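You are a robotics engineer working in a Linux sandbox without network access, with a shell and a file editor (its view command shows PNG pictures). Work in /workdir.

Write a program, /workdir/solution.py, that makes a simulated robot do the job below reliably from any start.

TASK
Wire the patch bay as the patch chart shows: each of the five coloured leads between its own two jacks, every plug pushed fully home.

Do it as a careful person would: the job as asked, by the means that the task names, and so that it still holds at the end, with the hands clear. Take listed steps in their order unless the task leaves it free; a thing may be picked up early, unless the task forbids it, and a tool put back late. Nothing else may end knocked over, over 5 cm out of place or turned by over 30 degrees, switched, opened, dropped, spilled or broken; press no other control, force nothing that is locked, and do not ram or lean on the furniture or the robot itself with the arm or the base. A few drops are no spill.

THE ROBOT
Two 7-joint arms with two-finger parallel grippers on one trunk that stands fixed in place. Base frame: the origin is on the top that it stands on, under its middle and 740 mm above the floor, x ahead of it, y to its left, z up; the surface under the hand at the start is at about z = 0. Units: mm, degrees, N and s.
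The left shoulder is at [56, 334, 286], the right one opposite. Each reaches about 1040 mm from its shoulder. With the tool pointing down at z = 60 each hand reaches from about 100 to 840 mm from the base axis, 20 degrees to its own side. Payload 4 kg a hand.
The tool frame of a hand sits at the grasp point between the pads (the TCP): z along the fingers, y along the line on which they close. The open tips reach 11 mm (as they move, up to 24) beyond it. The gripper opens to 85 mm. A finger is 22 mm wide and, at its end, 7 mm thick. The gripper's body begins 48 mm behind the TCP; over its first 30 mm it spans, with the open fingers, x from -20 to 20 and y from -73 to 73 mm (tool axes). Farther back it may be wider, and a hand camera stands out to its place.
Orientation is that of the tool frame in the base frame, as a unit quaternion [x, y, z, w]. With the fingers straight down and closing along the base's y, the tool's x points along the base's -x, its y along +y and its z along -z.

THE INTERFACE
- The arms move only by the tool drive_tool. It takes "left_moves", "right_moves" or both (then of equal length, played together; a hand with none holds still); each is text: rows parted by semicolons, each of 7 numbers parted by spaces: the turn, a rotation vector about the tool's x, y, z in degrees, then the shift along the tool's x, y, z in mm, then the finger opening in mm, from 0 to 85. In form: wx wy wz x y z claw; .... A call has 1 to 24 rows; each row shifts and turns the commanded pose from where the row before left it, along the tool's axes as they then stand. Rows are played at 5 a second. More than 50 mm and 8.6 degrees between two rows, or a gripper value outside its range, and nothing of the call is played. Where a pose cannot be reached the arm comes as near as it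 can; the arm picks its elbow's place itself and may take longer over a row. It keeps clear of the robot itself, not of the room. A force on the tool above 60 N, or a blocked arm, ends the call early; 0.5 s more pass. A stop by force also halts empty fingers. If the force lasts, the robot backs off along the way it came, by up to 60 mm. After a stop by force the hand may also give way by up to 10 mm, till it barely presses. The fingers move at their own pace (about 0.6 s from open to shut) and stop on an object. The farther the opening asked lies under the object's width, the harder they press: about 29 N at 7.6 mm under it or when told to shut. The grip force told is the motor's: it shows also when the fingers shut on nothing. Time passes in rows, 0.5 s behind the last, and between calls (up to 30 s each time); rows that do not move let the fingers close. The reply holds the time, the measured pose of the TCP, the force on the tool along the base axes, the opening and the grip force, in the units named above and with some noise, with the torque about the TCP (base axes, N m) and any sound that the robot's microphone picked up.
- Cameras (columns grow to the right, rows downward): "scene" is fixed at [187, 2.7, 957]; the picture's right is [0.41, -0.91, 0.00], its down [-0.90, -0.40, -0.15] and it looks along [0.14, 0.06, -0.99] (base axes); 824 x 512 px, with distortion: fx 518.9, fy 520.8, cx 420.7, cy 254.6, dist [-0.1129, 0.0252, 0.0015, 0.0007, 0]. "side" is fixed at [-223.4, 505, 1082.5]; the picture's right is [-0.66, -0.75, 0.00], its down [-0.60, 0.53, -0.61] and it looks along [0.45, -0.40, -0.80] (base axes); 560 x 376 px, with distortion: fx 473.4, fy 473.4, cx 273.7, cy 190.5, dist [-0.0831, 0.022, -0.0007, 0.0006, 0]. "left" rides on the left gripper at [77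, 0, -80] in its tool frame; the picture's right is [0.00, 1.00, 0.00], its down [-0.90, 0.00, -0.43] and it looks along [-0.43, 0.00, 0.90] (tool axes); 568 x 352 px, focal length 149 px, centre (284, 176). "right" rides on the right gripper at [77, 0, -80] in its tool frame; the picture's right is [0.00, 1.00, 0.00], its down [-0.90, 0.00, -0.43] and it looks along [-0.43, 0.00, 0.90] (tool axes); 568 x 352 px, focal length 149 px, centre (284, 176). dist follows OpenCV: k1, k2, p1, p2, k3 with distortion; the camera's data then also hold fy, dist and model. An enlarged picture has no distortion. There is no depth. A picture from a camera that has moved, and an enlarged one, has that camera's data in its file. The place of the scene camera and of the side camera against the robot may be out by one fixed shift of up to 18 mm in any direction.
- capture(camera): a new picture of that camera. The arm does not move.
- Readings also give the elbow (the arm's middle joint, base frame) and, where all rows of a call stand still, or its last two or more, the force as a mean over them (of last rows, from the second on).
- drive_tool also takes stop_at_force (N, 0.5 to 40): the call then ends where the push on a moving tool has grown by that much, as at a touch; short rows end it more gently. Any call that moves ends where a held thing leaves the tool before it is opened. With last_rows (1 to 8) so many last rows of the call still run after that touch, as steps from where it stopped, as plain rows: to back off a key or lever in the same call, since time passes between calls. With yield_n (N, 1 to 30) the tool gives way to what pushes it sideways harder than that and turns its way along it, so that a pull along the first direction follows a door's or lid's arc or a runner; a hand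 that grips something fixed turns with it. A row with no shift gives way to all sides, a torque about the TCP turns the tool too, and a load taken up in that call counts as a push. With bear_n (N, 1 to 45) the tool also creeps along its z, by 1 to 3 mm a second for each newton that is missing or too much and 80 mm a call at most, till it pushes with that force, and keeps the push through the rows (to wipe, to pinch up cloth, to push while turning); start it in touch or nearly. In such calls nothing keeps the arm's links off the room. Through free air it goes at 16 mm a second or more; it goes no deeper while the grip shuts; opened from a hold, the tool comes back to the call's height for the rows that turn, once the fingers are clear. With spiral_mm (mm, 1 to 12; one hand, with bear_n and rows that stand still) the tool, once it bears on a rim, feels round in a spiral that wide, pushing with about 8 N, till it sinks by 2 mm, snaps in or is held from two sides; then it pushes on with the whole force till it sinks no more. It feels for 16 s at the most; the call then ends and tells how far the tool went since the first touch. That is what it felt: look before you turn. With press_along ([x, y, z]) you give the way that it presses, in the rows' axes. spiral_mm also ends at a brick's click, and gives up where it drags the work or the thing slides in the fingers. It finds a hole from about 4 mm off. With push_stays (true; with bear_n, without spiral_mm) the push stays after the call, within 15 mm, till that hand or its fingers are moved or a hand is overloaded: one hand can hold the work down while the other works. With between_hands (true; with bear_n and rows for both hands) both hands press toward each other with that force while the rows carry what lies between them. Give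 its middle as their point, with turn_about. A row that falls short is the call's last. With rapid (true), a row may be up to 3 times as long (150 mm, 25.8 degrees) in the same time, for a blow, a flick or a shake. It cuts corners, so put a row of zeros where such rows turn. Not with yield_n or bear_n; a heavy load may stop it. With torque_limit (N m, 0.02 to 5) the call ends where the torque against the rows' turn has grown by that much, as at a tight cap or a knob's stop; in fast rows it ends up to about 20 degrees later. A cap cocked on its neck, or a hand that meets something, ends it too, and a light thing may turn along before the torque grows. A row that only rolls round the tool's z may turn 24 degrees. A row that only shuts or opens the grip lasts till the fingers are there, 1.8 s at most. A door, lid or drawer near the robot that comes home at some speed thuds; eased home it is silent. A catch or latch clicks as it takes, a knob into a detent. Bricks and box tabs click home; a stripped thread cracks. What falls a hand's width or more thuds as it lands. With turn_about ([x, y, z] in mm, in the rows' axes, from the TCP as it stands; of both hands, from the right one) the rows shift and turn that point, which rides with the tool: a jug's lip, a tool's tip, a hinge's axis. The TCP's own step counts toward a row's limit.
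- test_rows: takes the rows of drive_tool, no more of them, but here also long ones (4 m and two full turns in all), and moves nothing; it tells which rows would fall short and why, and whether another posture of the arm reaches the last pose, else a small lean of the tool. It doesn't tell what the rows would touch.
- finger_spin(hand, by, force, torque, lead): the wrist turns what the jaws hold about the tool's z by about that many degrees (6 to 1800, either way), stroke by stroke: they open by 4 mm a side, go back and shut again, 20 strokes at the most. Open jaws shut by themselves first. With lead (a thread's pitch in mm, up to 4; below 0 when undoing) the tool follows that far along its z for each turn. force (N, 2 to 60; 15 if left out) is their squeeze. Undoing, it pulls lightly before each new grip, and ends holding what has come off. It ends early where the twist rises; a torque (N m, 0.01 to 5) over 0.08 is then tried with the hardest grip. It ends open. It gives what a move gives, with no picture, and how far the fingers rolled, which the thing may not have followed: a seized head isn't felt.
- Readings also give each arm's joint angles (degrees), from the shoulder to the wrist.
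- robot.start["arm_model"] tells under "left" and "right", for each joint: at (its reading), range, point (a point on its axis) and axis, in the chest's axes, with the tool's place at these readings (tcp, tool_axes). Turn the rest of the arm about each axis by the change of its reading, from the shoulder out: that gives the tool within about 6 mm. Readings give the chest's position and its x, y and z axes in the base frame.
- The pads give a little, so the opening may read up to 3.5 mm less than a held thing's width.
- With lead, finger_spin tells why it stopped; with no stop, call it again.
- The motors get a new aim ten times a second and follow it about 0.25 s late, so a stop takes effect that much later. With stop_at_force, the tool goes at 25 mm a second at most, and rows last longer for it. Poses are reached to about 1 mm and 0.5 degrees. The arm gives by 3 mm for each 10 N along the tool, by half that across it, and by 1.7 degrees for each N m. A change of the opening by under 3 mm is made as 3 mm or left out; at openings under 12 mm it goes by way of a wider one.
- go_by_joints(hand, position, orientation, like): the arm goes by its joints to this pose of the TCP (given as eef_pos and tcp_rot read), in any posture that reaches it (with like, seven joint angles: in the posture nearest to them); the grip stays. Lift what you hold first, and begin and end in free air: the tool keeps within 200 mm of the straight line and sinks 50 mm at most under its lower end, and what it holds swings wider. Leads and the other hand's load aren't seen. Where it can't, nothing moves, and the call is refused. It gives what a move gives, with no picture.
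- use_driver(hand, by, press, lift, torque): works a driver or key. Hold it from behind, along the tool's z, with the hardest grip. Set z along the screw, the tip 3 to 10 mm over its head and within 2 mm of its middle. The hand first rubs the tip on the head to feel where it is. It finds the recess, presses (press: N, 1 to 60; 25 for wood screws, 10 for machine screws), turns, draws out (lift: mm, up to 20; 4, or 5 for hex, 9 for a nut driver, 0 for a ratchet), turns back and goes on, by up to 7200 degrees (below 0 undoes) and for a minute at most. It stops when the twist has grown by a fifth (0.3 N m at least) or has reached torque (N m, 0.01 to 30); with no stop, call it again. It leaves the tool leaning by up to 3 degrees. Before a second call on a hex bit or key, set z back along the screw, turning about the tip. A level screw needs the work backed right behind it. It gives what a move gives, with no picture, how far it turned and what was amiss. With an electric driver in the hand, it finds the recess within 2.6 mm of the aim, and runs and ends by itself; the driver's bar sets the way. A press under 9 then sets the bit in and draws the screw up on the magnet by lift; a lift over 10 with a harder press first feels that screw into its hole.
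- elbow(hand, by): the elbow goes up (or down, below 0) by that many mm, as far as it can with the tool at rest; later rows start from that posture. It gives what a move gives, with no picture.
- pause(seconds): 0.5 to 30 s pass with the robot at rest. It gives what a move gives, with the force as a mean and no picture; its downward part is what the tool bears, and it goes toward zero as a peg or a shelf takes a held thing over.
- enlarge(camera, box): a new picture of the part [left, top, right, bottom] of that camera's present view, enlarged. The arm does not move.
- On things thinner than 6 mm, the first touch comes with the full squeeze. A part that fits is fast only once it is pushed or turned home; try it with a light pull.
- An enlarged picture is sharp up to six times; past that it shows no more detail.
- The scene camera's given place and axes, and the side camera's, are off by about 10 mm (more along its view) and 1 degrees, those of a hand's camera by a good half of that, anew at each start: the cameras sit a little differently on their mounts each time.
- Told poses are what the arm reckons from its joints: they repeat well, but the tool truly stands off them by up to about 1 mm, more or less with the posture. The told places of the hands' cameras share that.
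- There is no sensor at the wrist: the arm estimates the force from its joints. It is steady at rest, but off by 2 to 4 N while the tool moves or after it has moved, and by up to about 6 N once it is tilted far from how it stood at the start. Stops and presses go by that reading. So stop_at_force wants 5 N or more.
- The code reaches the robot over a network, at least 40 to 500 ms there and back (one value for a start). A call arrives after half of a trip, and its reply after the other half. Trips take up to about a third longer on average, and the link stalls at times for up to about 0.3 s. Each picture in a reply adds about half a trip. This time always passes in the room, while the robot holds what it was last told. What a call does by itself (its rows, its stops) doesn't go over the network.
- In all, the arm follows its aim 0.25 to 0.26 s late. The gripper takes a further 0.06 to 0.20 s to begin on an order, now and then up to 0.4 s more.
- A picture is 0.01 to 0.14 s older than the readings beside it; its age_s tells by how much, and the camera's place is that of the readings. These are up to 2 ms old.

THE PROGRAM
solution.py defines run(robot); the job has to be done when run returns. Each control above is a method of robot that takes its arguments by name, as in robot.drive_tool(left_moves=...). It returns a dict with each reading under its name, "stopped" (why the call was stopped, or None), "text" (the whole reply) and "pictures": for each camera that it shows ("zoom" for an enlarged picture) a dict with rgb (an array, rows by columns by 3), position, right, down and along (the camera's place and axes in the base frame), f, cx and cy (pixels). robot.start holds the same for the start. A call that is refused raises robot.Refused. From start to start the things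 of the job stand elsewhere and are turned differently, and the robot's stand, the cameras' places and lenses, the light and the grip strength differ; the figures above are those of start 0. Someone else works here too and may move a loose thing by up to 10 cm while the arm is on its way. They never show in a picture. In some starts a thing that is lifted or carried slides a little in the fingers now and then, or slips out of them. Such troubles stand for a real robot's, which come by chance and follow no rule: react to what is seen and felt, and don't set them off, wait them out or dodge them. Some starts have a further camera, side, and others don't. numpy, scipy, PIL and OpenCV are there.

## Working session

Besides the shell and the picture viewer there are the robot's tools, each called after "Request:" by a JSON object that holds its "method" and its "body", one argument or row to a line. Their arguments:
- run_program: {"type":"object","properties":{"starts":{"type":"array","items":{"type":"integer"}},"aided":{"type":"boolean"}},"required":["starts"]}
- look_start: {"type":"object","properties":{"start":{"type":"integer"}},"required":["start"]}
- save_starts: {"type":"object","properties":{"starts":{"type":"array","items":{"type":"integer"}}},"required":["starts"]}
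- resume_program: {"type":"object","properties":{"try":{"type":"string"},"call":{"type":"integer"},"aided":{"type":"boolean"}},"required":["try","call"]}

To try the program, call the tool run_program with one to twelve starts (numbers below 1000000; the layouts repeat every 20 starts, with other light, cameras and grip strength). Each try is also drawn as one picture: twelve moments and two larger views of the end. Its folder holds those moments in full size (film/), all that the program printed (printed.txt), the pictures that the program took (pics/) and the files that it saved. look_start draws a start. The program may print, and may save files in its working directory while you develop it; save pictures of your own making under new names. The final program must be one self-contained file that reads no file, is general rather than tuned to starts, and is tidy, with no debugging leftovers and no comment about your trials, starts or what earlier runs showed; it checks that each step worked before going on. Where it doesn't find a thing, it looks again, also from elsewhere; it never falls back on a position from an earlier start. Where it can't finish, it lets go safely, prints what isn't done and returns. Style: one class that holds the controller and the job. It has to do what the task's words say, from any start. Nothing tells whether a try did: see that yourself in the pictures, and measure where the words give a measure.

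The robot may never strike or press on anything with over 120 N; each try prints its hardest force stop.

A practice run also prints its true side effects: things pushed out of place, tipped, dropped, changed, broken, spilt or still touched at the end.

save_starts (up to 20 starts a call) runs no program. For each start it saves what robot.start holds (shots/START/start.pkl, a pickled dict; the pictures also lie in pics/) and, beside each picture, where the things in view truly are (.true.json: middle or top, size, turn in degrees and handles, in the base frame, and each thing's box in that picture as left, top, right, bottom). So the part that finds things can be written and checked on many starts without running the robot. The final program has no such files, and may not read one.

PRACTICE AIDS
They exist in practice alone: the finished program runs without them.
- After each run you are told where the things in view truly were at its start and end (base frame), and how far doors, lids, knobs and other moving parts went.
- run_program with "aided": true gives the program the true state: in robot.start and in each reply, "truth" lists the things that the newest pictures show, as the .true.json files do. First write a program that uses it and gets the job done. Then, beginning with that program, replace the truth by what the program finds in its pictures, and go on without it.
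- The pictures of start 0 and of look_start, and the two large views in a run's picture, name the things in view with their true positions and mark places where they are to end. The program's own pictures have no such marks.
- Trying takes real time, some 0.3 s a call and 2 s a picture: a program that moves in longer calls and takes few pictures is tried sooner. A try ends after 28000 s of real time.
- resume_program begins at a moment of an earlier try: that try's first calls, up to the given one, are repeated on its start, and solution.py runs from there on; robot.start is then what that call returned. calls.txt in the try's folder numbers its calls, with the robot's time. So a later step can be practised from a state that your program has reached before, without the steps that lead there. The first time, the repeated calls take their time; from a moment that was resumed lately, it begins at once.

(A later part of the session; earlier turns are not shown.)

Request:
{"method": "run_program", "body": {
  "starts": [40,42,45,46],
  "aided": true
}}

```text
start 40: the program ran to its end; ended at 1010 s after 381 calls; force stops 0; side effects: none; picture: runs/035_start40/film.png
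truly, at the start (base frame, mm): red patch lead middle [388.0, 320.0, 3.0]; red plug middle [269.0, 342.0, 7.0], turned -91.0 degrees; red plug middle [268.0, 302.0, 7.0], turned -91.0 degrees; yellow patch lead middle [241.0, -40.0, 3.0]; yellow plug middle [135.0, -101.0, 7.0], turned -51.0 degrees; yellow plug middle [161.0, -132.0, 7.0], turned -52.0 degrees; blue patch lead middle [389.0, -238.0, 3.0]; blue plug middle [269.0, -214.0, 7.0], turned -92.0 degrees; blue plug middle [268.0, -254.0, 7.0], turned -92.0 degrees; green patch lead middle [419.0, 118.0, 3.0]; green plug middle [399.0, -2.0, 7.0], turned 0.0 degrees; green plug middle [439.0, -2.0, 7.0], turned 0.0 degrees; white patch lead middle [228.0, 190.0, 3.0]; white plug middle [172.0, 159.0, 7.0], turned -108.0 degrees; white plug middle [159.0, 121.0, 7.0], turned -108.0 degrees; patch chart middle [609.0, -27.0, 133.0], turned -89.0 degrees
truly, at the end (base frame, mm): red patch lead middle [353.0, 41.0, 96.0]; red plug middle [342.0, 131.0, 60.0], turned 167.0 degrees; red plug middle [281.0, -21.0, 60.0], turned -45.0 degrees; yellow patch lead middle [269.0, 31.0, 129.0]; yellow plug middle [325.0, -64.0, 60.0], turned 11.0 degrees; yellow plug middle [294.0, 135.0, 60.0], turned 178.0 degrees; blue patch lead middle [265.0, 41.0, 116.0]; blue plug middle [291.0, 95.0, 60.0], turned 70.0 degrees; blue plug middle [335.0, 53.0, 60.0], turned -171.0 degrees; green patch lead middle [326.0, 66.0, 81.0]; green plug middle [287.0, 57.0, 60.0], turned -138.0 degrees; green plug middle [332.0, 14.0, 60.0], turned 34.0 degrees; white patch lead middle [285.0, 29.0, 109.0]; white plug middle [277.0, -60.0, 60.0], turned 21.0 degrees; white plug middle [338.0, 92.0, 60.0], turned -77.0 degrees
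/134 z 245 slant -45  
[238 t687 r1324]   hang  off [-47.2  29.4   5.6] tilt 45 fit 0.45 edges 1.94 [1.9, 1.94, 1.94, 1.94, 1.94, 1.94] true tilt 45 err [1.  2.9 1.6]
[242 t694 r1342]   hang  off [ 0.2 -2.2  0.4] tilt 45 fit 0.65 edges 2.18 [2.17, 2.18, 2.18, 2.18, 2.18, 2.18] true tilt 45 err [1.2 0.7 2. ]
[244 t703 r1353]   caught angle 45.0 head 154 [ 19.6 -39.8]
[255 t721 r1400]   push [-1.  15.3  0. ] 11 head 30 [ 2.1  0.3  1.4  0.5 -0.1] 1.48 tilt 0.5 true 1 dcentre [0.9 0.  1. ]
[262 t733 r1432]   BAY True [ 5.5  3.8 -4.6] 0.33
[266 t747 r1459]   push [-0.1 13.3  0. ] 1 head 105 [ 2.1  0.6  6.3 -2.7  2.5] 1.50 tilt 3.6 true 4 dcentre [-1.5  0.1 -2.4]
[268 t751 r1467] WIRE yellow
[268 t751 r1471]  pick left cost 3.0 angle 66.0 roll 0.0 head -46 swing
[302 t826 r1606]   WORK FREE True (array([102.9, -66. ]), np.True_) calls 21 [ 263.  -168.7  232.8]
[306 t848 r1642]  show left first left {'l': (6, 165, 66, ''), 'r': (5, 30, 45, '')} cost 1.3 heads 165/26 z 245 slant -45 swing 
[313 t863 r1663]   hang  off [ 26.8 -23.  -11. ] tilt 4 fit 1.01 edges 2.15 [2.15, 2.15, 2.15, 2.15, 2.15, 2.15] true tilt 4 err [-0.6 -0.1 -2. ]
[317 t870 r1673]   hang  off [1.3 0.3 1. ] tilt 4 fit 1.10 edges 2.15 [1.51, 2.15, 2.15, 2.15, 2.15, 2.15] true tilt 4 err [ 0.6  0.2 -1. ]
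[319 t877 r1678]   caught angle 45.0 head 26 [  4.1 -44.1]
[324 t884 r1690]   HOLD  [ 0.8  1.  -2.3 17.  -0.1] 1.18 tilt 17.0 true 18 dcentre [-2.5 -0.1 -1.1]
[324 t884 r1690]   LINE UP FAILED 6 [307.1  34.9 -95.9] 0.11 [ 0.8  1.  -2.3 17.  -0.1] 1.18 tilt 17.0 true 18 dcentre [-2.5 -0.1 -1.1] 13.9
[324 t884 r1690]   HAND OVER
[329 t900 r1717]  show right first right {'r': (5, 30, 45, ''), 'l': (6, 165, 45, '')} cost 0.6 heads 30/166 z 245 slant -45  
[336 t912 r1739]   hang  off [ 11.2 -20.8  24. ] tilt 20 fit 0.89 edges 2.31 [2.31, 2.31, 2.31, 2.31, 2.31, 2.31] true tilt 21 err [-1.3  2.2  1.6]
[340 t919 r1751]   hang  off [ 2.5 -0.2  1.1] tilt 21 fit 0.91 edges 2.17 [2.17, 2.17, 2.17, 2.17, 2.17, 2.17] true tilt 21 err [1.  2.  2.8]
[342 t929 r1760]   caught angle 45.0 head 166 [ -6.4 -63.9]
[352 t946 r1795]   push [ 0.3 11.4  0. ] 5 head 30 [-0.9  0.4 -0.1 -0.7  0.5] 1.29 tilt 0.9 true 1 dcentre [ 1.   0.5 -0.2]
[362 t966 r1832]   push [ 1.  21.7  0. ] 6 head 165 [-0.5  1.1 -0.1 -1.1 -0.5] 1.29 tilt 1.5 true 1 dcentre [-2.  -0.3 -1.8]
[375 t1003 r1868] inspect 3:0/0.70 8:0/0.75 7:0/0.53 2:0/0.65 0:0/0.72 10:0/0.76 11:0/0.52 1:0/0.34 5:0/0.83 6:0/0.83   
[376 t1010 r1872] END seated 10 places 5

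start 42: the program ran to its end; ended at 1002 s after 397 calls; force stops 0; side effects: none; picture: runs/035_start42/film.png
truly, at the start (base frame, mm): red patch lead middle [501.0, 413.0, 3.0]; red plug middle [461.0, 528.0, 7.0], turned -151.0 degrees; red plug middle [426.0, 509.0, 7.0], turned -151.0 degrees; yellow patch lead middle [273.0, 65.0, 3.0]; yellow plug middle [221.0, 176.0, 7.0], turned -145.0 degrees; yellow plug middle [188.0, 153.0, 7.0], turned -145.0 degrees; blue patch lead middle [305.0, -80.0, 3.0]; blue plug middle [243.0, 24.0, 7.0], turned -140.0 degrees; blue plug middle [212.0, -2.0, 7.0], turned -140.0 degrees; green patch lead middle [558.0, 191.0, 3.0]; green plug middle [438.0, 166.0, 7.0], turned -69.0 degrees; green plug middle [453.0, 129.0, 7.0], turned -69.0 degrees; white patch lead middle [333.0, 339.0, 25.0]; white plug middle [339.0, 435.0, 7.0], turned -146.0 degrees; white plug middle [313.0, 419.0, 7.0], turned -128.0 degrees; patch bay middle [373.0, 272.0, 27.0], turned -134.0 degrees
truly, at the end (base frame, mm): red patch lead middle [399.0, 255.0, 88.0]; red plug middle [458.0, 326.0, 60.0], turned 179.0 degrees; red plug middle [315.0, 246.0, 60.0], turned 50.0 degrees; yellow patch lead middle [365.0, 282.0, 160.0]; yellow plug middle [423.0, 359.0, 60.0], turned -85.0 degrees; yellow plug middle [323.0, 185.0, 60.0], turned 20.0 degrees; blue patch lead middle [342.0, 284.0, 123.0]; blue plug middle [404.0, 269.0, 60.0], turned 53.0 degrees; blue plug middle [396.0, 331.0, 60.0], turned 138.0 degrees; green patch lead middle [427.0, 293.0, 123.0]; green plug middle [369.0, 303.0, 60.0], turned 176.0 degrees; green plug middle [377.0, 241.0, 60.0], turned -32.0 degrees; white patch lead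 middle [386.0, 225.0, 76.0]; white plug middle [288.0, 218.0, 61.0], turned 88.0 degrees; white plug middle [431.0, 298.0, 60.0], turned -45.0 degrees
78 r1338]   hang  off [ 22.  -14.5  18.4] tilt 3 fit 0.74 edges 2.09 [1.54, 1.57, 2.08, 2.09, 2.09, 2.09] true tilt 3 err [-1.2  0.8  0.4]
[263 t685 r1353]   hang  off [-0.8 -0.1  0. ] tilt 3 fit 0.82 edges 2.09 [1.6, 2.09, 2.09, 2.09, 2.09, 2.09] true tilt 3 err [-2.   0.7  0.4]
[265 t694 r1362]   caught angle 45.0 head -101 [ -0.8 -48.1]
[268 t699 r1375]   HAND OVER
[274 t714 r1408]  show left first left {'l': (7, -120, 45, ''), 'r': (2, 90, 45, '')} cost 1.0 heads -120/64 z 245 slant -45  
[282 t727 r1437]   hang  off [  0.4 -24.8  21.4] tilt 25 fit 0.55 edges 1.74 [1.35, 1.74, 1.74, 1.74, 1.74, 1.74] true tilt 26 err [-1.6  0.5 -0.7]
[283 t732 r1441]   CATCH FAILED [(275, 40, 399, ''), (277, 40, 365, ''), (279, 40, 365, ''), (281, 40, 366, ''), (283, 40, 365, '')]
[286 t741 r1455]  show left first left {'l': (7, -135, 45, ''), 'r': (2, 90, 45, '')} cost 1.4 heads -135/64 z 165 slant -45  
[294 t754 r1476]   hang  off [ -7.5 -24.9  21.3] tilt 26 fit 0.60 edges 1.87 [1.86, 1.86, 1.86, 1.86, 1.87, 1.87] true tilt 26 err [-3.5  0.5 -0.7]
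[298 t762 r1489]   hang  off [2.7 0.1 0.4] tilt 25 fit 0.79 edges 2.00 [1.59, 2.0, 2.0, 2.0, 2.0, 2.0] true tilt 26 err [-0.6  0.6 -0.4]
[300 t771 r1497]   caught angle 35.0 head 24 [ -8.1 -59.3]
[310 t787 r1528]   push [ 0.2 12.3  0. ] 7 head -135 [ 1.9 -0.5  0.2  0.4  0.2] 1.50 tilt 0.5 true 0 dcentre [-0.6 -0.6 -0.1]
[321 t806 r1568]   push [ 0.2 14.2  0. ] 2 head 90 [-1.2 -0.6  0.5 -0.4 -0.3] 1.38 tilt 0.2 true 0 dcentre [ 0.2 -0.8  0.6]
[324 t811 r1577] WIRE yellow
[324 t811 r1578]  pick right cost 1.2 angle 45.0 roll 0.0 head -102 swing
[340 t870 r1651]  show right first right {'r': (5, 60, 45, ''), 'l': (6, -135, 45, '')} cost 1.4 heads 60/-128 z 165 slant -45 swing 
[347 t883 r1667]   hang  off [-14.3  36.5  17. ] tilt 3 fit 0.99 edges 2.06 [1.52, 1.52, 1.52, 2.06, 2.06, 2.06] true tilt 3 err [-1.1  1.   1. ]
[351 t891 r1679]   hang  off [-0.  -0.2 -0.1] tilt 3 fit 1.07 edges 2.12 [1.25, 2.12, 2.12, 2.12, 2.12, 2.12] true tilt 3 err [-1.2  0.9  0.9]
[353 t899 r1684]   caught angle 45.0 head -128 [ -2.5 -47. ]
[364 t916 r1715]   push [-0.4 16.6  0. ] 5 head 60 [ 0.2 -0.1  1.4 -0.2 -0.7] 1.53 tilt 0.9 true 1 dcentre [-0.1 -0.5  0.8]
[376 t937 r1749]   push [ 0.4 10.5  0. ] 6 head -135 [-0.  -0.8  0.   0.1  0.3] 1.50 tilt 0.5 true 1 dcentre [-0.8 -0.9  0.1]
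[396 t996 r1805] inspect 11:-2/0.70 1:-1/0.65 0:0/0.81 10:0/1.01 8:0/0.90 3:0/0.89 7:0/0.89 2:0/0.47 5:0/0.80 6:0/0.94   
[397 t1002 r1808] END seated 10 places 5

start 45: the program ran to its end; ended at 1017 s after 383 calls; force stops 0; side effects: none; picture: runs/035_start45/film.png
truly, at the start (base frame, mm): red patch lead middle [610.0, 525.0, 9.0]; red plug middle [540.0, 624.0, 7.0], turned -132.0 degrees; red plug middle [513.0, 594.0, 7.0], turned -132.0 degrees; yellow patch lead middle [353.0, 129.0, 3.0]; yellow plug middle [289.0, 233.0, 7.0], turned -139.0 degrees; yellow plug middle [259.0, 206.0, 7.0], turned -139.0 degrees; blue patch lead middle [319.0, 31.0, 3.0]; blue plug middle [261.0, 138.0, 7.0], turned -142.0 degrees; blue plug middle [230.0, 114.0, 7.0], turned -142.0 degrees; green patch lead middle [596.0, 292.0, 3.0]; green plug middle [499.0, 218.0, 7.0], turned -43.0 degrees; green plug middle [529.0, 191.0, 7.0], turned -43.0 degrees; white patch lead middle [694.0, 463.0, 3.0]; white plug middle [587.0, 522.0, 7.0], turned -110.0 degrees; white plug middle [574.0, 485.0, 7.0], turned -110.0 degrees; patch chart middle [643.0, 98.0, 133.0], turned -135.0 degrees
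truly, at the end (base frame, mm): red patch lead middle [399.0, 387.0, 105.0]; red plug middle [358.0, 315.0, 60.0], turned 90.0 degrees; red plug middle [498.0, 399.0, 60.0], turned -155.0 degrees; yellow patch lead middle [382.0, 354.0, 137.0]; yellow plug middle [368.0, 254.0, 61.0], turned 80.0 degrees; yellow plug middle [462.0, 431.0, 60.0], turned -161.0 degrees; blue patch lead middle [381.0, 365.0, 132.0]; blue plug middle [446.0, 340.0, 60.0], turned 26.0 degrees; blue plug middle [436.0, 402.0, 60.0], turned 170.0 degrees; green patch lead middle [464.0, 318.0, 97.0]; green plug middle [410.0, 373.0, 60.0], turned -164.0 degrees; green plug middle [419.0, 312.0, 60.0], turned 8.0 degrees; white patch lead middle [430.0, 295.0, 85.0]; white plug middle [472.0, 370.0, 60.0], turned -155.0 degrees; white plug middle [332.0, 286.0, 60.0], turned 30.0 degrees

[212 t602 r1065]   hang  off [ 0.7 -0.  -0. ] tilt 3 fit 1.12 edges 1.99 [1.96, 1.99, 1.99, 1.99, 1.99, 1.99] true tilt 3 err [ 0.7  1.6 -1.4]
[214 t611 r1072]   caught angle 45.0 head 34 [ -2.8 -45.7]
[224 t629 r1122]   push [-0.5 11.4  0. ] 8 head -120 [-0.2 -0.3  0.5  0.5  0. ] 1.42 tilt 0.4 true 1 dcentre [-0.9 -0.2 -0. ]
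[236 t654 r1187]   push [-0.6 13.3  0. ] 3 head 45 [ 0.5 -1.3  0.1 -0.1  0. ] 1.38 tilt 0.1 true 1 dcentre [ 0.6 -1.3  1.4]
[239 t660 r1196] WIRE blue
[239 t660 r1197]  pick right cost 1.6 angle 55.0 roll 0.0 head -99 swing
[256 t725 r1311]  show right first right {'r': (2, 75, 55, ''), 'l': (7, -120, 45, '')} cost 6.5 heads 35/-103 z 165 slant -45 swing 
[263 t739 r1336]   hang  off [19.8 -5.4 14.3] tilt 2 fit 0.85 edges 1.98 [1.9, 1.98, 1.98, 1.98, 1.98, 1.98] true tilt 3 err [ 1.6 -0.7  0.3]
[267 t747 r1351]   hang  off [-0.4  0.2  0.3] tilt 3 fit 0.93 edges 2.10 [1.39, 2.1, 2.1, 2.1, 2.1, 2.1] true tilt 3 err [ 1.  -0.4  0.7]
[269 t757 r1360]   caught angle 45.0 head -102 [ -1.6 -46.2]
[274 t764 r1377]   HOLD  [ 2.1 -0.3  1.6  2.5  0.3] 1.14 tilt 3.0 true 4 dcentre [ 1.5 -1.2 -0.3]
[284 t781 r1426]   push [-0.8 11.4  0. ] 2 head 60 [ 1.5 -0.6  2.4  2.6  0.2] 1.19 tilt 0.4 true 0 dcentre [ 1.4 -0.8  0.5]
[303 t813 r1496]   PUSH FAILED [ 1.4 33.1  0. ] 7 head -120 [-0.3 -0.6  1.1 -0.8  0.1] 1.49 tilt 0.2 true 1 dcentre [-0.1 -0.4  0.1]
[314 t840 r1547]   push [-0.1 12.8  0. ] 7 head -120 [-0.9 -0.1  0.4  0.2  0.3] 1.51 tilt 0.5 true 0 dcentre [ 0.1 -0.2 -0.2]
[316 t845 r1556] WIRE yellow
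[316 t845 r1558]  pick left cost 1.4 angle 45.0 roll 0.0 head -99 swing
[331 t898 r1624]  show left first left {'l': (6, -120, 45, ''), 'r': (5, 60, 45, '')} cost 1.0 heads -120/62 z 245 slant -45 swing 
[339 t914 r1646]   hang  off [-2.4 14.9  8.9] tilt 2 fit 1.03 edges 2.24 [1.65, 2.23, 2.23, 2.24, 2.24, 2.24] true tilt 3 err [-0.5  1.8 -2.1]
[343 t922 r1657]   hang  off [ 0.3 -0.   0.2] tilt 3 fit 1.08 edges 2.26 [2.26, 2.26, 2.26, 2.26, 2.26, 2.26] true tilt 3 err [-0.3  1.9 -1.9]
[345 t931 r1663]   caught angle 45.0 head 22 [ -0.9 -47.2]
[355 t951 r1698]   push [ 0.3 14.4  0. ] 6 head -120 [-0.8 -0.4 -0.5  1.2 -0.3] 1.32 tilt 1.2 true 0 dcentre [-0.4 -0.2 -0. ]
[365 t974 r1735]   push [0.6 9.  0. ] 5 head 60 [ 0.1 -0.1 -0.9 -0.6 -0.3] 1.41 tilt 0.5 true 1 dcentre [ 1.9 -0.3  0.7]
[380 t1007 r1770] inspect 1:-1/0.80 11:-3/0.91 0:0/0.73 10:0/0.67 8:0/0.84 3:0/0.91 2:-2/0.70 7:0/0.61 6:0/0.68 5:-3/0.92   
[383 t1017 r1776] END seated 10 places 6

start 46: the program ran to its end; ended at 1168 s after 454 calls; force stops 0; side effects: none; picture: runs/035_start46/film.png
truly, at the start (base frame, mm): red patch lead middle [358.0, 310.0, 3.0]; red plug middle [243.0, 353.0, 7.0], turned -101.0 degrees; red plug middle [236.0, 314.0, 7.0], turned -101.0 degrees; yellow patch lead middle [229.0, -5.0, 3.0]; yellow plug middle [108.0, -23.0, 7.0], turned -72.0 degrees; yellow plug middle [121.0, -61.0, 7.0], turned -72.0 degrees; blue patch lead middle [351.0, -140.0, 3.0]; blue plug middle [230.0, -128.0, 7.0], turned -86.0 degrees; blue plug middle [232.0, -168.0, 7.0], turned -86.0 degrees; green patch lead middle [403.0, 100.0, 3.0]; green plug middle [408.0, -22.0, 7.0], turned 12.0 degrees; green plug middle [447.0, -14.0, 7.0], turned 12.0 degrees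; white patch lead middle [247.0, 179.0, 3.0]; white plug middle [129.0, 146.0, 7.0], turned -65.0 degrees; white plug middle [146.0, 110.0, 7.0], turned -65.0 degrees; patch chart middle [587.0, 138.0, 133.0], turned -88.0 degrees
truly, at the end (base frame, mm): red patch lead middle [351.0, 49.0, 83.0]; red plug middle [330.0, 135.0, 60.0], turned -134.0 degrees; red plug middle [287.0, -22.0, 60.0], turned -44.0 degrees; yellow patch lead middle [305.0, 48.0, 116.0]; yellow plug middle [336.0, -60.0, 60.0], turned 6.0 degrees; yellow plug middle [283.0, 134.0, 60.0], turned -147.0 degrees; blue patch lead middle [269.0, 26.0, 117.0]; blue plug middle [332.0, 57.0, 60.0], turned 102.0 degrees; blue plug middle [283.0, 95.0, 60.0], turned 171.0 degrees; green patch lead middle [328.0, 83.0, 85.0]; green plug middle [285.0, 56.0, 60.0], turned -131.0 degrees; green plug middle [334.0, 18.0, 60.0], turned 42.0 degrees; white patch lead middle [305.0, -3.0, 153.0]; white plug middle [332.0, 96.0, 61.0], turned 83.0 degrees; white plug middle [288.0, -61.0, 60.0], turned -110.0 degrees
7 err [0.8 2.  0.5]
[311 t829 r1570]   hang  off [ 0.4 -0.5 -0.3] tilt 6 fit 0.66 edges 1.98 [1.98, 1.98, 1.98, 1.98, 1.98, 1.98] true tilt 7 err [1.4 1.5 0.2]
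[313 t837 r1577]   caught angle 45.0 head 15 [  4.3 -50.6]
[323 t854 r1612]   push [-0.5 14.6  0. ] 11 head 15 [ 0.4 -0.5 -0.3  0.6  0.1] 1.44 tilt 0.6 true 1 dcentre [ 0.2 -0.8 -0.3]
[333 t876 r1652]   push [ 0.4 15.6  0. ] 1 head 105 [-0.9 -0.9 -0.2 -3.1 -0.2] 1.53 tilt 3.1 true 3 dcentre [-0.8 -0.6 -0. ]
[335 t880 r1661] WIRE yellow
[335 t880 r1664]  pick left cost 2.1 angle 55.0 roll 0.0 head -75 swing
[368 t956 r1798]   WORK FREE True (array([ 56.7, -63.6]), np.True_) calls 21 [ 196.7 -221.3  267.3]
[372 t978 r1832]  show left first left {'l': (6, 165, 55, ''), 'r': (5, 45, 45, '')} cost 1.6 heads 165/46 z 245 slant -45 swing 
[379 t992 r1852]   hang  off [ 31.5 -10.  -13.3] tilt 5 fit 1.00 edges 2.08 [2.08, 2.08, 2.08, 2.08, 2.08, 2.08] true tilt 5 err [ 1.4  0.7 -0.2]
[383 t999 r1863]   hang  off [-0.3  0.4 -0.3] tilt 5 fit 1.13 edges 2.18 [1.46, 2.18, 2.18, 2.18, 2.18, 2.18] true tilt 5 err [ 1.6  0.6 -0.5]
[385 t1008 r1869]   caught angle 45.0 head 26 [  4.7 -46. ]
[390 t1016 r1882]   HOLD  [-0.6 -1.6 -0.7 23.9  0.2] 1.49 tilt 23.5 true 24 dcentre [-0.8 -2.1 -0.4]
[390 t1016 r1882]   LINE UP FAILED 6 [308.7  37.3 -88.2] [24.0, 0.61, 0.15] [-0.6 -1.6 -0.7 23.9  0.2] 1.49 tilt 23.5 true 24 dcentre [-0.8 -2.1 -0.4] 13.6
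[390 t1016 r1882]   HAND OVER
[395 t1032 r1907]  show right first right {'r': (5, 15, 45, ''), 'l': (6, 165, 45, '')} cost 1.0 heads 15/158 z 245 slant -45  
[402 t1046 r1926]   hang  off [ 1.8  3.2 19.3] tilt 24 fit 0.93 edges 2.38 [2.38, 2.38, 2.38, 2.38, 2.38, 2.38] true tilt 24 err [-1.5  0.8  0.1]
[406 t1054 r1938]   hang  off [ 1.6 -0.3  0.6] tilt 24 fit 0.92 edges 2.38 [2.38, 2.38, 2.38, 2.38, 2.38, 2.38] true tilt 24 err [-0.1  0.5  0.8]
[408 t1063 r1944]   caught angle 45.0 head 158 [-19.4 -59.2]
[423 t1086 r1990]   ENTER [ 3. -0.] [-1.  -0.8 -9.3] 5 [311.4  35.3 -89.7] [34.0, -0.88, 0.08] [ 1.2 -0.4 -0.1  4.   0.6] 1.38 tilt 4.3 true 1 dcentre [ 1.1  0.1 -0.8]
[425 t1089 r1999]   push [-1.2 11.4  0. ] 5 head 15 [ 1.2 -0.4 -0.1  4.   0.6] 1.38 tilt 4.3 true 1 dcentre [ 1.1  0.1 -0.8]
[436 t1115 r2056]   push [-1.  14.3  0. ] 6 head 165 [-0.5 -1.4  1.5 -0.2  0.5] 1.35 tilt 0.7 true 1 dcentre [-0.6 -2.3  0.3]
[450 t1151 r2101] inspect 3:0/0.67 8:0/0.68 7:0/0.84 2:0/0.62 10:0/0.89 0:-1/0.68 11:-3/0.56 1:0/0.51 5:0/0.91 6:0/0.96   
[454 t1167 r2113] END seated 10 places 6
```

```bash
cd /workdir; cat > lg.sh <<'EOF'
#!/bin/sh
for r in runs/$1_*; do echo "== $r"; grep -vE "   hang  off|   caught angle|  show [a-z]* first.*[^D]$|   push \[|survey (left|right) \[[^]]*\]  [a-z]|  pick (left|right)" $r/printed.txt | cut -c1-${2:-200}; done
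EOF
chmod +x lg.sh; ./lg.sh 035; grep -cE "FAILED|NOWAY|NOCATCH|NOIN|PARKFAIL" /tmp/pall2.txt; grep -E "^start|FAILED|NOWAY|NOCATCH|NOIN|PARKFAIL|MISS|FLIP" /tmp/pall2.txt | cut -c1-300
```

```text
== runs/035_start40
[17 t57 r77] calib left True res 0.51 [9.98, 7.41, -3.71, -0.13, -0.76, 0.05] [299.4  34.4 -91.6]
[36 t112 r128] calib right True res 0.15 [-6.11, 1.28, 0.92, 0.2, -0.1, 0.49] [300.8  32.7 -91.1]
[54 t159 r463] order g0.1 b1.5 r0.2 w1.8 y0.5
[54 t159 r463] WIRE green
[105 t307 r636] WIRE blue
    !! refused after call 120 go_by_joints it found no way there; nothing moved {'position': [342.48, 144.83, 538.0], 'like': [26.72, 30.2, -22.27, 41.88, -33.27, 97.94, -109.61]}
[120 t366 r709]  show right first right {'r': (2, 75, 45, ''), 'l': (7, 150, 45, '')} cost 3.6 heads 35/-171 z 245 slant -45 swing FAILED
    !! refused after call 120 go_by_joints it found no way there; nothing moved {'position': [326.27, 45.88, 544.15], 'like': [3.93, 37.5, -70.53, 43.84, -7.72, 105.89, -110.49]}
[120 t366 r720]  show right first left {'l': (7, 150, 45, ''), 'r': (2, 75, 45, '')} cost 3.1 heads 49/150 z 251 slant -45 swing FAILED
    !! refused after call 120 go_by_joints it found no way there; nothing moved {'position': [295.22, 184.73, 538.0], 'like': [54.12, 26.99, 24.43, 46.6, -57.55, 101.52, -104.27]}
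[120 t366 r727]  show right first right {'r': (7, 75, 45, ''), 'l': (2, 165, 45, '')} cost 3.1 heads 35/-171 z 245 slant -45 swing FAILED
    !! refused after call 120 go_by_joints it found no way there; nothing moved {'position': [326.27, 45.88, 476.0], 'like': [17.41, 25.23, -18.83, 61.12, -36.91, 102.98, -83.72]}
[120 t366 r734]  show right first left {'l': (7, 150, 45, ''), 'r': (2, 75, 45, '')} cost 3.1 heads 49/150 z 183 slant -45 swing FAILED
    !! refused after call 120 go_by_joints it found no way there; nothing moved {'position': [342.48, 144.83, 458.0], 'like': [42.5, 26.08, 12.12, 61.88, -50.35, 93.26, -90.32]}
[120 t366 r742]  show right first right {'r': (2, 75, 45, ''), 'l': (7, 150, 45, '')} cost 3.8 heads 35/-171 z 165 slant -45 swing FAILED
[139 t432 r831]   HOLD  [2.1 0.2 1.3 2.  1. ] 1.12 tilt 1.8 true 2 dcentre [ 1.1 -0.2 -0.1]
[156 t468 r920] WIRE red
[168 t504 r969]   LIFT True [224.7 337.2 360.3 178.4   0.   45.4] None [-0.8, -0.9, 0.3] 13.9
[206 t589 r1125] WIRE white
[229 t666 r1286]   CATCH FAILED [(222, 40, 400, ''), (223, 40, 285, ''), (225, 40, 285, ''), (227, 40, 284, ''), (229, 40, 286, '')]
[262 t733 r1432]   BAY True [ 5.5  3.8 -4.6] 0.33
[268 t751 r1467] WIRE yellow
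[302 t826 r1606]   WORK FREE True (array([102.9, -66. ]), np.True_) calls 21 [ 263.  -168.7  232.8]
[324 t884 r1690]   HOLD  [ 0.8  1.  -2.3 17.  -0.1] 1.18 tilt 17.0 true 18 dcentre [-2.5 -0.1 -1.1]
[324 t884 r1690]   LINE UP FAILED 6 [307.1  34.9 -95.9] 0.11 [ 0.8  1.  -2.3 17.  -0.1] 1.18 tilt 17.0 true 18 dcentre [-2.5 -0.1 -1.1] 13.9
[324 t884 r1690]   HAND OVER
[375 t1003 r1868] inspect 3:0/0.70 8:0/0.75 7:0/0.53 2:0/0.65 0:0/0.72 10:0/0.76 11:0/0.52 1:0/0.34 5:0/0.83 6:0/0.83   
[376 t1010 r1872] END seated 10 places 5
== runs/035_start42
[15 t48 r76] calib left True res 0.26 [-1.77, -2.67, -9.09, -0.58, -0.37, 0.19] [ 372.6  271.1 -133.6]
[36 t102 r126] calib right True res 0.42 [0.74, 2.72, -11.88, -0.07, 0.2, -0.32] [ 373.   272.6 -133.9]
[57 t153 r463] order w0.1 r0.6 g0.3 b0.7 y0.1
[57 t153 r463] WIRE white
[80 t252 r574]   hang NONE off [ 73.  -92.5  59. ] tilt 39 fit 0.42 edges 1.13 [1.0, 1.03, 1.03, 1.08, 1.12, 1.13] true tilt 31 err [ 81.9 -55.7  35.2]
[81 t256 r578]   CATCH FAILED [(73, 40, 400, ''), (75, 40, 285, ''), (77, 40, 285, ''), (79, 40, 286, ''), (81, 40, 284, '')]
[91 t279 r613]   hang NONE off [  6.  -64.3 -47.8] tilt 48 fit 0.08 edges 1.25 [0.97, 1.01, 1.13, 1.16, 1.24, 1.25] true tilt 31 err [  6.  -29.8 -69.5]
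[92 t284 r616]   CATCH FAILED [(84, 40, 401, ''), (86, 40, 364, ''), (88, 40, 365, ''), (90, 40, 365, ''), (92, 40, 365, '')]
[131 t363 r732] WIRE red
[179 t472 r933] WIRE green
[236 t609 r1207] WIRE blue
[268 t699 r1375]   HAND OVER
[283 t732 r1441]   CATCH FAILED [(275, 40, 399, ''), (277, 40, 365, ''), (279, 40, 365, ''), (281, 40, 366, ''), (283, 40, 365, '')]
[324 t811 r1577] WIRE yellow
[396 t996 r1805] inspect 11:-2/0.70 1:-1/0.65 0:0/0.81 10:0/1.01 8:0/0.90 3:0/0.89 7:0/0.89 2:0/0.47 5:0/0.80 6:0/0.94   
[397 t1002 r1808] END seated 10 places 5
== runs/035_start45
[18 t62 r85] calib left True res 0.3 [0.28, 4.13, -5.57, -0.17, 0.77, -0.29] [ 414.4  342.7 -131.7]
[44 t130 r140] calib right True res 0.49 [6.18, -2.73, -3.73, 0.46, -0.86, -0.18] [ 416.3  342.  -132.4]
[64 t181 r470] order w0.1 r0.5 g0.3 b1.5 y0.1
[64 t181 r470] WIRE white
    !! call 76 heard: thud
[115 t347 r661] WIRE red
[123 t364 r676]   NOT SIGHTED [] None
[131 t374 r687]   BAY True [1.6 5.7 0.8] 0.55
[131 t374 r694] WIRE red
[182 t507 r911] WIRE green
[239 t660 r1196] WIRE blue
[274 t764 r1377]   HOLD  [ 2.1 -0.3  1.6  2.5  0.3] 1.14 tilt 3.0 true 4 dcentre [ 1.5 -1.2 -0.3]
[303 t813 r1496]   PUSH FAILED [ 1.4 33.1  0. ] 7 head -120 [-0.3 -0.6  1.1 -0.8  0.1] 1.49 tilt 0.2 true 1 dcentre [-0.1 -0.4  0.1]
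[316 t845 r1556] WIRE yellow
[380 t1007 r1770] inspect 1:-1/0.80 11:-3/0.91 0:0/0.73 10:0/0.67 8:0/0.84 3:0/0.91 2:-2/0.70 7:0/0.61 6:0/0.68 5:-3/0.92   
[383 t1017 r1776] END seated 10 places 6
== runs/035_start46
[15 t50 r75] calib left True res 0.39 [-1.85, 0.41, 5.45, -0.09, 0.01, -0.26] [307.2  36.4 -88.3]
[32 t102 r122] calib right True res 0.54 [-0.03, -1.42, -4.1, -0.14, -0.82, 1.22] [308.9  35.6 -89.5]
[44 t131 r404] order g0.1 b1.7 r0.2 w1.9 y0.6
[44 t131 r404] WIRE green
[96 t285 r592] WIRE blue
[154 t434 r844] WIRE red
[166 t479 r906]   LIFT True [198.1 343.3 359.4 168.6  -0.3  44.7] None [6.7, 2.5, -0.1] 13.9
[195 t543 r1040]   PUSH FAILED [ 0.2 32.2  0. ] 0 head 165 [-2.  -1.7  2.1  1.6 -0.7] 1.37 tilt 1.8 true 3 dcentre [-0.2 -1.7  0.6]
[198 t547 r1050]   LINE UP FAILED 0 [307.2  36.2 -88. ] [41.0, 0.7, 0.15] [-2.3 -1.8 -0.8  7.9 -1.2] 1.35 tilt 8.2 true 3 dcentre [ 1.1 -2.  -1.5] 13.9
[198 t547 r1050]   HAND OVER
[241 t645 r1263]   PUSH FAILED [ 1.7 36.4  0. ] 0 head 165 [ 0.3 -1.6  0.2 -0.6  1.1] 1.41 tilt 1.0 true 1 dcentre [-0.5 -2.2 -0.1]
[255 t675 r1338] WIRE white
[270 t719 r1410]   WORK FREE True (array([-137.,  -67.]), np.False_) calls 3 [-286.9 -140.9  192.5]
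[271 t720 r1412]   LIFT True [156.6 318.2 245.3 118.3   0.3  21.8] None [1.1, -0.6, 0.6] 13.9
    !! call 273 stopped (left hand): the held thing left the tool; the commanded pose is now the measured one
    !! call 273 heard: thud
stopped (left hand): the held thing left the too
[273 t728 r1428]  show left first left {'l': (1, 105, 45, 'anew'), 'r': (11, 15, 45, '')} cost 9.4 heads 145/-10 z 245 slant -45 swing FAILED
[275 t732 r1431] WIRE white
[335 t880 r1661] WIRE yellow
[368 t956 r1798]   WORK FREE True (array([ 56.7, -63.6]), np.True_) calls 21 [ 196.7 -221.3  267.3]
[390 t1016 r1882]   HOLD  [-0.6 -1.6 -0.7 23.9  0.2] 1.49 tilt 23.5 true 24 dcentre [-0.8 -2.1 -0.4]
[390 t1016 r1882]   LINE UP FAILED 6 [308.7  37.3 -88.2] [24.0, 0.61, 0.15] [-0.6 -1.6 -0.7 23.9  0.2] 1.49 tilt 23.5 true 24 dcentre [-0.8 -2.1 -0.4] 13.6
[390 t1016 r1882]   HAND OVER
[423 t1086 r1990]   ENTER [ 3. -0.] [-1.  -0.8 -9.3] 5 [311.4  35.3 -89.7] [34.0, -0.88, 0.08] [ 1.2 -0.4 -0.1  4.   0.6] 1.38 tilt 4.3 true 1 dcentre [ 1.1  0.1 -0.8]
[450 t1151 r2101] inspect 3:0/0.67 8:0/0.68 7:0/0.84 2:0/0.62 10:0/0.89 0:-1/0.68 11:-3/0.56 1:0/0.51 5:0/0.91 6:0/0.96   
[454 t1167 r2113] END seated 10 places 6
3
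start 7
  green  l c1.2 a45 r0 h3 lift420 | show first l j8 c1.3 -135/42 z165 s-10 | catch c9.4 2>2 a45 FLIP2r:catch/hold_both/seat_first FLIP6r:catch/hold_both/seat_first  | in8 -135  | in3 45  11s
  white  l c1.5 a55 r0 h-78 lift480 FAILED ValueError('too many  69s
  red    l c0.2 a45 r0 h-100 lift480 | show first l j0 c3.8 -150/42 z205 s-45 | catch c13.8 22>22 a35 FLIP2r:catch/hold_both/seat_first  | in0 -150  | in10 75 SETB6 26s
  blue   l c1.7 a45 r0 h-60 lift480 | show first r j2 c3.7 -122/90 z251 s-45 sw NOWAY PARKFAIL | show first l j7 c2.7 -135/15 z245 s-45 sw | catch c8.8 35>35 a45  | in7 -135 FLIP2r:begin/stand_over/plug_in FLIP6r:begin/stand_over/plug_in  | in2 75 SETB3 57s
  yellow l c1.2 a55 r0 h-100 lift360 | show first l j6 c1.6 -135/42 z165 s-45 sw NOWAY | show first r j5 c1.3 -122/60 z183 s-45 | catch c2.7 40>40 a45  | in5 60  | in6 -120 SETB2 56s
start 2
  white  l c2.6 a66 r0 h-84 lift480 | show first l j11 c0.7 -135/36 z245 s-45 FLIP2r:swing/begin/catch | catch c7.0 16>36 a45  | in11 -135  | in1 15  9s
start 18
  blue   r c0.8 a45 r0 h-102 lift480 FLIP2r:play/draw_up/lift | show first r j2 c2.8 35/176 z245 s-45 sw | catch c0.7 176>-164 a45  | in2 75  | in7 165  8s
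start 1
start 5
start 8
  white  l c1.6 a66 r0 h-77 lift480 | show first l j11 c0.6 -135/42 z245 s-45 FLIP2r:swing/begin/catch | catch c8.2 22>42 a45  | in11 -135  | in1 45 FLIP2r:plug_in/<module>  11s
  blue   r c1.0 a55 r0 h-96 lift480 | show first r j2 c8.8 50/-96 z245 s-45 sw | catch c0.5 -96>-96 a45 | show first l j7 c1.7 -120/42 z245 s-45 | catch c5.4 22>2 a35 FLIP6r:catch/hold_both/seat_first  | in7 -120 RESWING | in2 105  13s
start 11
start 13
  blue   r c1.0 a55 r0 h-110 lift480 | show first r j2 c8.7 50/-104 z245 s-45 sw | catch c0.5 -104>-104 a45 | show first l j7 c1.7 -135/34 z165 s-45 | catch c9.6 -6>-6 a45 FLIP6r:play/hold_both/seat_first  | in7 -135  | in2 0 SETB1 17s
start 15
start 0
start 3
  blue   r c0.3 a45 r0 h-107 lift480 FLIP2r:play/draw_up/lift | show first r j2 c1.7 15/126 z165 s-45 sw | catch c1.9 146>146 a45  | in2 15  | in7 120  10s
start 4
start 6
start 9
```

View /workdir/runs/035_start46/film.png

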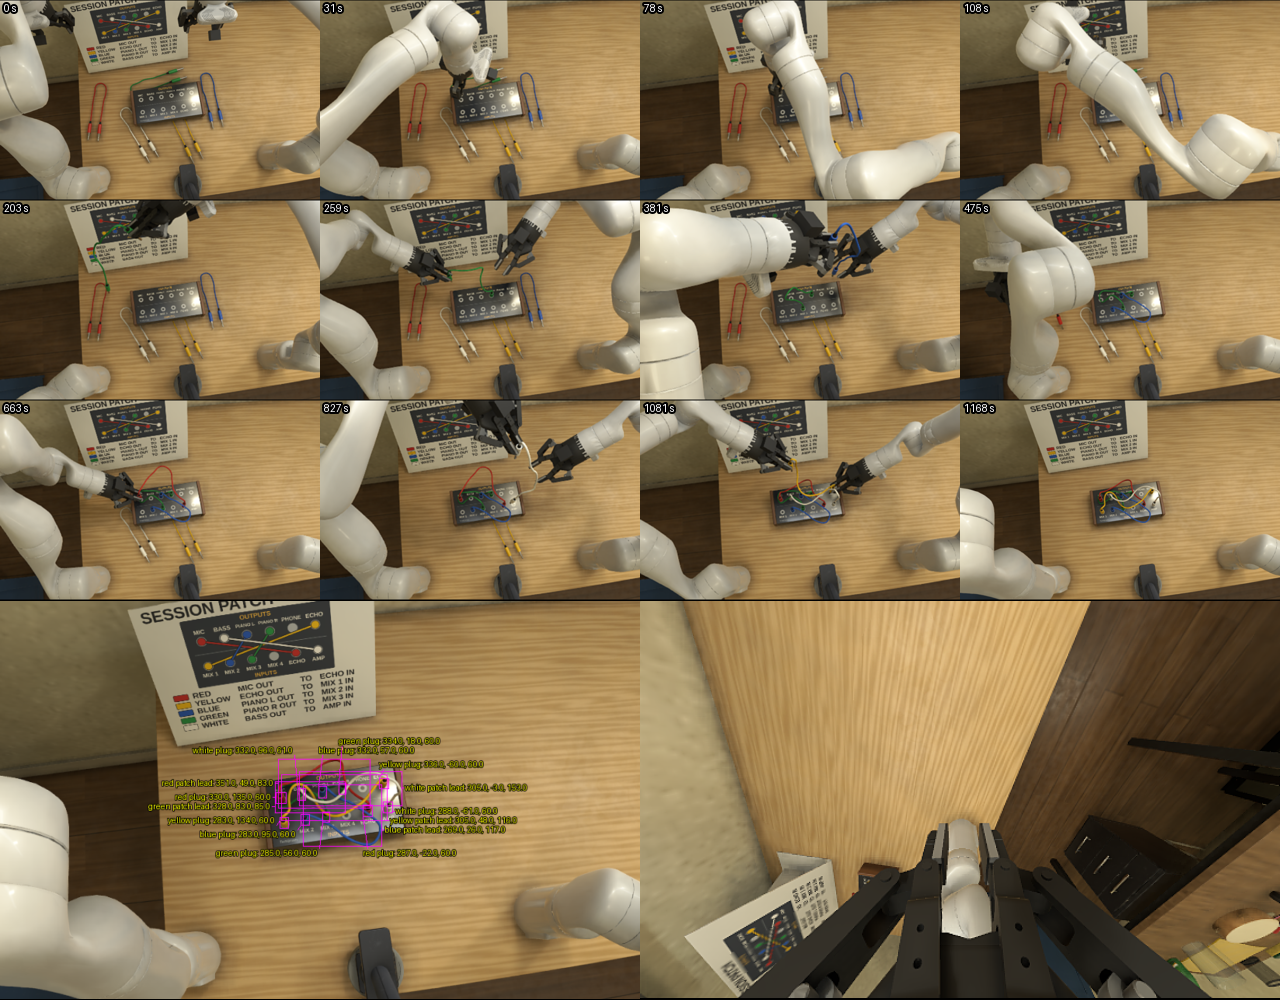

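```bash
cd /workdir && grep -n -B3 -A12 "WIRE white" runs/035_start46/printed.txt | cut -c1-220 | head -50; sed -n '262,276p' runs/035_start46/calls.txt; grep -n -A3 "WIRE blue" runs/035_start40/printed.txt | cut -c1-200; grep -A12 "^\[120 t366 r742" runs/035_start40/printed.txt | cut -c1-200 | head -4
```

```text
37-[227 t618 r1195]   push [-0.5 14.4  0. ] 10 head 15 [ 0.7 -0.9  0.8  0.4  0.4] 1.29 tilt 0.6 true 1 dcentre [ 0.5 -0.4 -0.2]
38-[241 t645 r1263]   PUSH FAILED [ 1.7 36.4  0. ] 0 head 165 [ 0.3 -1.6  0.2 -0.6  1.1] 1.41 tilt 1.0 true 1 dcentre [-0.5 -2.2 -0.1]
39-[253 t671 r1332]   push [-0.9 21.5  0. ] 0 head 165 [ 0.2 -1.8  0.5 -0.   0.2] 1.36 tilt 0.1 true 0 dcentre [-0.7 -1.5  0.5]
40:[255 t675 r1338] WIRE white
41-[255 t675 r1342]  pick left cost 2.5 angle 55.0 roll 0.0 head -68 swing
42-[270 t719 r1410]   WORK FREE True (array([-137.,  -67.]), np.False_) calls 3 [-286.9 -140.9  192.5]
43-[271 t720 r1412]   LIFT True [156.6 318.2 245.3 118.3   0.3  21.8] None [1.1, -0.6, 0.6] 13.9
44-    !! call 273 stopped (left hand): the held thing left the tool; the commanded pose is now the measured one
45-    !! call 273 heard: thud
46-stopped (left hand): the held thing left the too
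47-[273 t728 r1428]  show left first left {'l': (1, 105, 45, 'anew'), 'r': (11, 15, 45, '')} cost 9.4 heads 145/-10 z 245 slant -45 swing FAILED
48:[275 t732 r1431] WIRE white
49-[281 t741 r1446] survey left [226. -39.]  y[90,-182,8,-75,-3] y[51,-193,8,-75,-2]
50-[287 t751 r1464] survey left [-224.  -41.]  w[-259,-127,9,-123,-8] w[-156,-141,13,-126,-13] y[90,-183,8,-75,-3] y[51,-194,8,-75,-2]
51-[287 t751 r1466]  pick left cost 0.1 angle 45.0 roll 0.0 head -123 
52-[300 t808 r1540]  show left first right {'r': (11, 15, 45, ''), 'l': (1, 105, 45, '')} cost 4.6 heads 131/15 z 183 slant -45 swing 
53-[307 t822 r1558]   hang  off [-21.2  -7.3   7.4] tilt 7 fit 0.66 edges 2.03 [1.48, 1.5, 2.03, 2.03, 2.03, 2.03] true tilt 7 err [0.8 2.  0.5]
54-[311 t829 r1570]   hang  off [ 0.4 -0.5 -0.3] tilt 6 fit 0.66 edges 1.98 [1.98, 1.98, 1.98, 1.98, 1.98, 1.98] true tilt 7 err [1.4 1.5 0.2]
55-[313 t837 r1577]   caught angle 45.0 head 15 [  4.3 -50.6]
56-[323 t854 r1612]   push [-0.5 14.6  0. ] 11 head 15 [ 0.4 -0.5 -0.3  0.6  0.1] 1.44 tilt 0.6 true 1 dcentre [ 0.2 -0.8 -0.3]
57-[333 t876 r1652]   push [ 0.4 15.6  0. ] 1 head 105 [-0.9 -0.9 -0.2 -3.1 -0.2] 1.53 tilt 3.1 true 3 dcentre [-0.8 -0.6 -0. ]
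58-[335 t880 r1661] WIRE yellow
59-[335 t880 r1664]  pick left cost 2.1 angle 55.0 roll 0.0 head -75 swing
60-[368 t956 r1798]   WORK FREE True (array([ 56.7, -63.6]), np.True_) calls 21 [ 196.7 -221.3  267.3]
262 692.2 s drive_tool
263 692.5 s enlarge
264 695.9 s drive_tool
265 697.5 s drive_tool
266 699.0 s drive_tool
267 708.3 s drive_tool
268 709.7 s drive_tool
269 716.2 s drive_tool
270 719.2 s drive_tool
271 720.3 s drive_tool
272 725.4 s drive_tool
273 728.5 s go_by_joints
274 730.0 s drive_tool
275 731.6 s drive_tool
276 736.7 s go_by_joints
15:[105 t307 r636] WIRE blue
16-[106 t315 r647]  pick right cost 0.9 angle 45.0 roll 0.0 head -91 swing
17-    !! refused after call 120 go_by_joints it found no way there; nothing moved {'position': [342.48, 144.83, 538.0], 'like': [26.72, 30.2, -22.27, 41.88, -33.27, 97.94, -109.61]}
18-[120 t366 r709]  show right first right {'r': (2, 75, 45, ''), 'l': (7, 150, 45, '')} cost 3.6 heads 35/-171 z 245 slant -45 swing FAILED
[120 t366 r742]  show right first right {'r': (2, 75, 45, ''), 'l': (7, 150, 45, '')} cost 3.8 heads 35/-171 z 165 slant -45 swing FAILED
[122 t395 r765]  show right first right {'r': (7, 75, 45, ''), 'l': (2, 165, 45, '')} cost 4.4 heads 35/-171 z 165 slant -45 swing 
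[129 t409 r787]   hang  off [12.3  3.1 17. ] tilt 3 fit 0.65 edges 2.12 [2.12, 2.12, 2.12, 2.12, 2.12, 2.12] true tilt 3 err [-1.   2.1  2.1]
[133 t417 r803]   hang  off [ 1.  -0.7  0.5] tilt 3 fit 0.74 edges 2.18 [1.34, 2.18, 2.18, 2.18, 2.18, 2.18] true tilt 3 err [-0.1  1.4  2.6]
```

```bash
cd /workdir && sed -n '20,60p' dev.py; grep -A6 -E "^start 7" /tmp/pall2.txt | cut -c1-300 | head -3; tail -30 /tmp/pall2.txt | cut -c1-200
```

```text
    return L
def rgb(p):
    if p['rgb'] is None: p['rgb']=np.array(Image.open(p['file']).convert('RGB'))
    return p
def montage(ims,cols,w=480,labels=None,out='/workdir/v/a.png'):
    h=int(w*352/568); T=[]
    for k,im in enumerate(ims):
        c=cv2.resize(np.ascontiguousarray(im[...,::-1]),(w,h),interpolation=cv2.INTER_AREA if w<568 else cv2.INTER_CUBIC)
        if labels: cv2.putText(c,str(labels[k]),(4,14),0,0.5,(0,255,255),1)
        T.append(c)
    while len(T)%cols: T.append(np.zeros_like(T[0]))
    cv2.imwrite(out,np.vstack([np.hstack(T[i:i+cols]) for i in range(0,len(T),cols)]))
def show(name,calls,cols=4,w=480):
    P=[p for p in runlog(name)['pics'] if p['call'] in calls and p['file']]
    montage([rgb(p)['rgb'] for p in P],cols,w,[p['call'] for p in P])
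start 7
  order g0.0 w0.1 r2.4 b0.9 y0.0 144s
  green  l c1.2 a45 r0 h3 lift420 | show first l j8 c1.3 -135/42 z165 s-10 | catch c9.4 2>2 a45 FLIP2r:catch/hold_both/seat_first FLIP6r:catch/hold_both/seat_first  | in8 -135  | in3 45  11s
  yellow l c1.7 a55 r0 h-94 lift480 | show first l j6 c1.6 -135/55 z245 s-45 sw | catch c3.0 15>55 a45  | in6 -135  | in5 60  8s
start 0
  order g0.1 b1.5 r0.2 w1.8 y0.5 89s
  green  l c0.9 a45 r0 h0 lift480 | show first l j8 c1.3 150/20 z165 s-45 sw | catch c0.6 20>20 a45  | in8 150  | in3 15  10s
  blue   r c0.9 a45 r0 h-92 lift480 | show first l j7 c3.5 48/150 z251 s-45 sw | catch c0.3 150>150 a45  | in7 150  | in2 75  9s
  red    l c1.1 a45 r0 h-90 lift360 | show first l j0 c1.6 165/20 z165 s-45 sw | catch c0.5 20>20 a45  | in0 165  | in10 30  12s
  white  r c4.2 a66 r4 h-108 lift360 | show first r j11 c2.8 30/133 z165 s-45 sw | catch c3.5 153>153 a45  | in11 30  | in1 105  8s
  yellow l c2.5 a66 r0 h-52 lift480 | show first l j6 c1.3 165/48 z245 s-45 sw | catch c1.4 28>28 a45  | in6 165  | in5 45  9s
start 3
  order b0.3 g1.8 y0.4 r3.2 w3.9 89s
  blue   r c0.3 a45 r0 h-107 lift480 FLIP2r:play/draw_up/lift | show first r j2 c1.7 15/126 z165 s-45 sw | catch c1.9 146>146 a45  | in2 15  | in7 120  10s
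  green  l c0.3 a45 r0 h-18 lift480 | show first r j8 c3.5 126/15 z251 s-45 sw | catch c1.7 15>15 a45  | in8 15  | in3 105  9s
  yellow r c1.5 a55 r0 h-100 lift420 | show first r j5 c1.4 15/153 z245 s-45 sw | catch c0.9 153>153 a45  | in5 15  | in6 120  10s
  red    l c0.6 a45 r0 h-91 lift360 | show first l j0 c4.9 135/13 z245 s-45 sw | catch c3.0 13>13 a35  | in0 135  | in10 30  10s
  white  l c0.7 a45 r0 h-91 lift480 | show first r j11 c5.6 126/15 z251 s-45 sw | catch c4.9 15>35 a45  | in11 15  | in1 105  9s
start 4
  order g0.1 b1.4 r0.3 w2.3 y0.8 79s
  green  l c2.4 a66 r0 h34 lift480 | show first r j8 c6.1 169/30 z183 s-45 sw | catch c0.7 30>30 a45  | in8 45  | in3 135  11s
  blue   r c1.2 a55 r0 h-79 lift360 | show first l j7 c3.6 29/150 z251 s-45 sw | catch c0.4 150>150 a45  | in7 150  | in2 75  11s
  red    l c0.8 a45 r0 h-55 lift480 | show first l j0 c1.7 165/29 z165 s-45 sw | catch c0.9 29>29 a45  | in0 165  | in10 45  11s
  white  l c2.3 a66 r0 h-66 lift480 | show first l j1 c7.7 -180/29 z245 s-45 sw | catch c0.8 29>29 a45  | in1 -180  | in11 45  9s
  yellow r c0.9 a45 r0 h-78 lift480 | show first r j5 c2.8 45/169 z245 s-45 sw | catch c2.0 169>169 a45  | in5 45  | in6 165  7s
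start 6
  order g0.1 b1.7 r0.1 w1.7 y0.6 85s
  green  l c1.6 a55 r0 h10 lift480 | show first l j8 c2.0 160/18 z165 s-45 sw | catch c0.6 18>18 a45  | in8 120  | in3 15  10s
  blue   r c1.0 a55 r0 h-88 lift480 | show first r j7 c5.4 -90/131 z245 s-45 sw | catch c2.8 171>171 a45  | in7 -105  | in2 135  6s
  red    l c0.6 a45 r0 h-103 lift360 | show first l j0 c1.5 165/18 z165 s-45 sw | catch c0.7 18>18 a45  | in0 165  | in10 15  9s
  white  r c1.8 a55 r0 h-67 lift480 | show first r j11 c4.4 15/131 z165 s-10 sw | catch c3.7 151>131 a45  | in11 15  | in1 105  7s
  yellow l c2.3 a55 r0 h-74 lift480 | show first l j6 c1.7 165/46 z245 s-45 sw | catch c3.1 6>46 a45  | in6 165  | in5 45  7s
start 9
```

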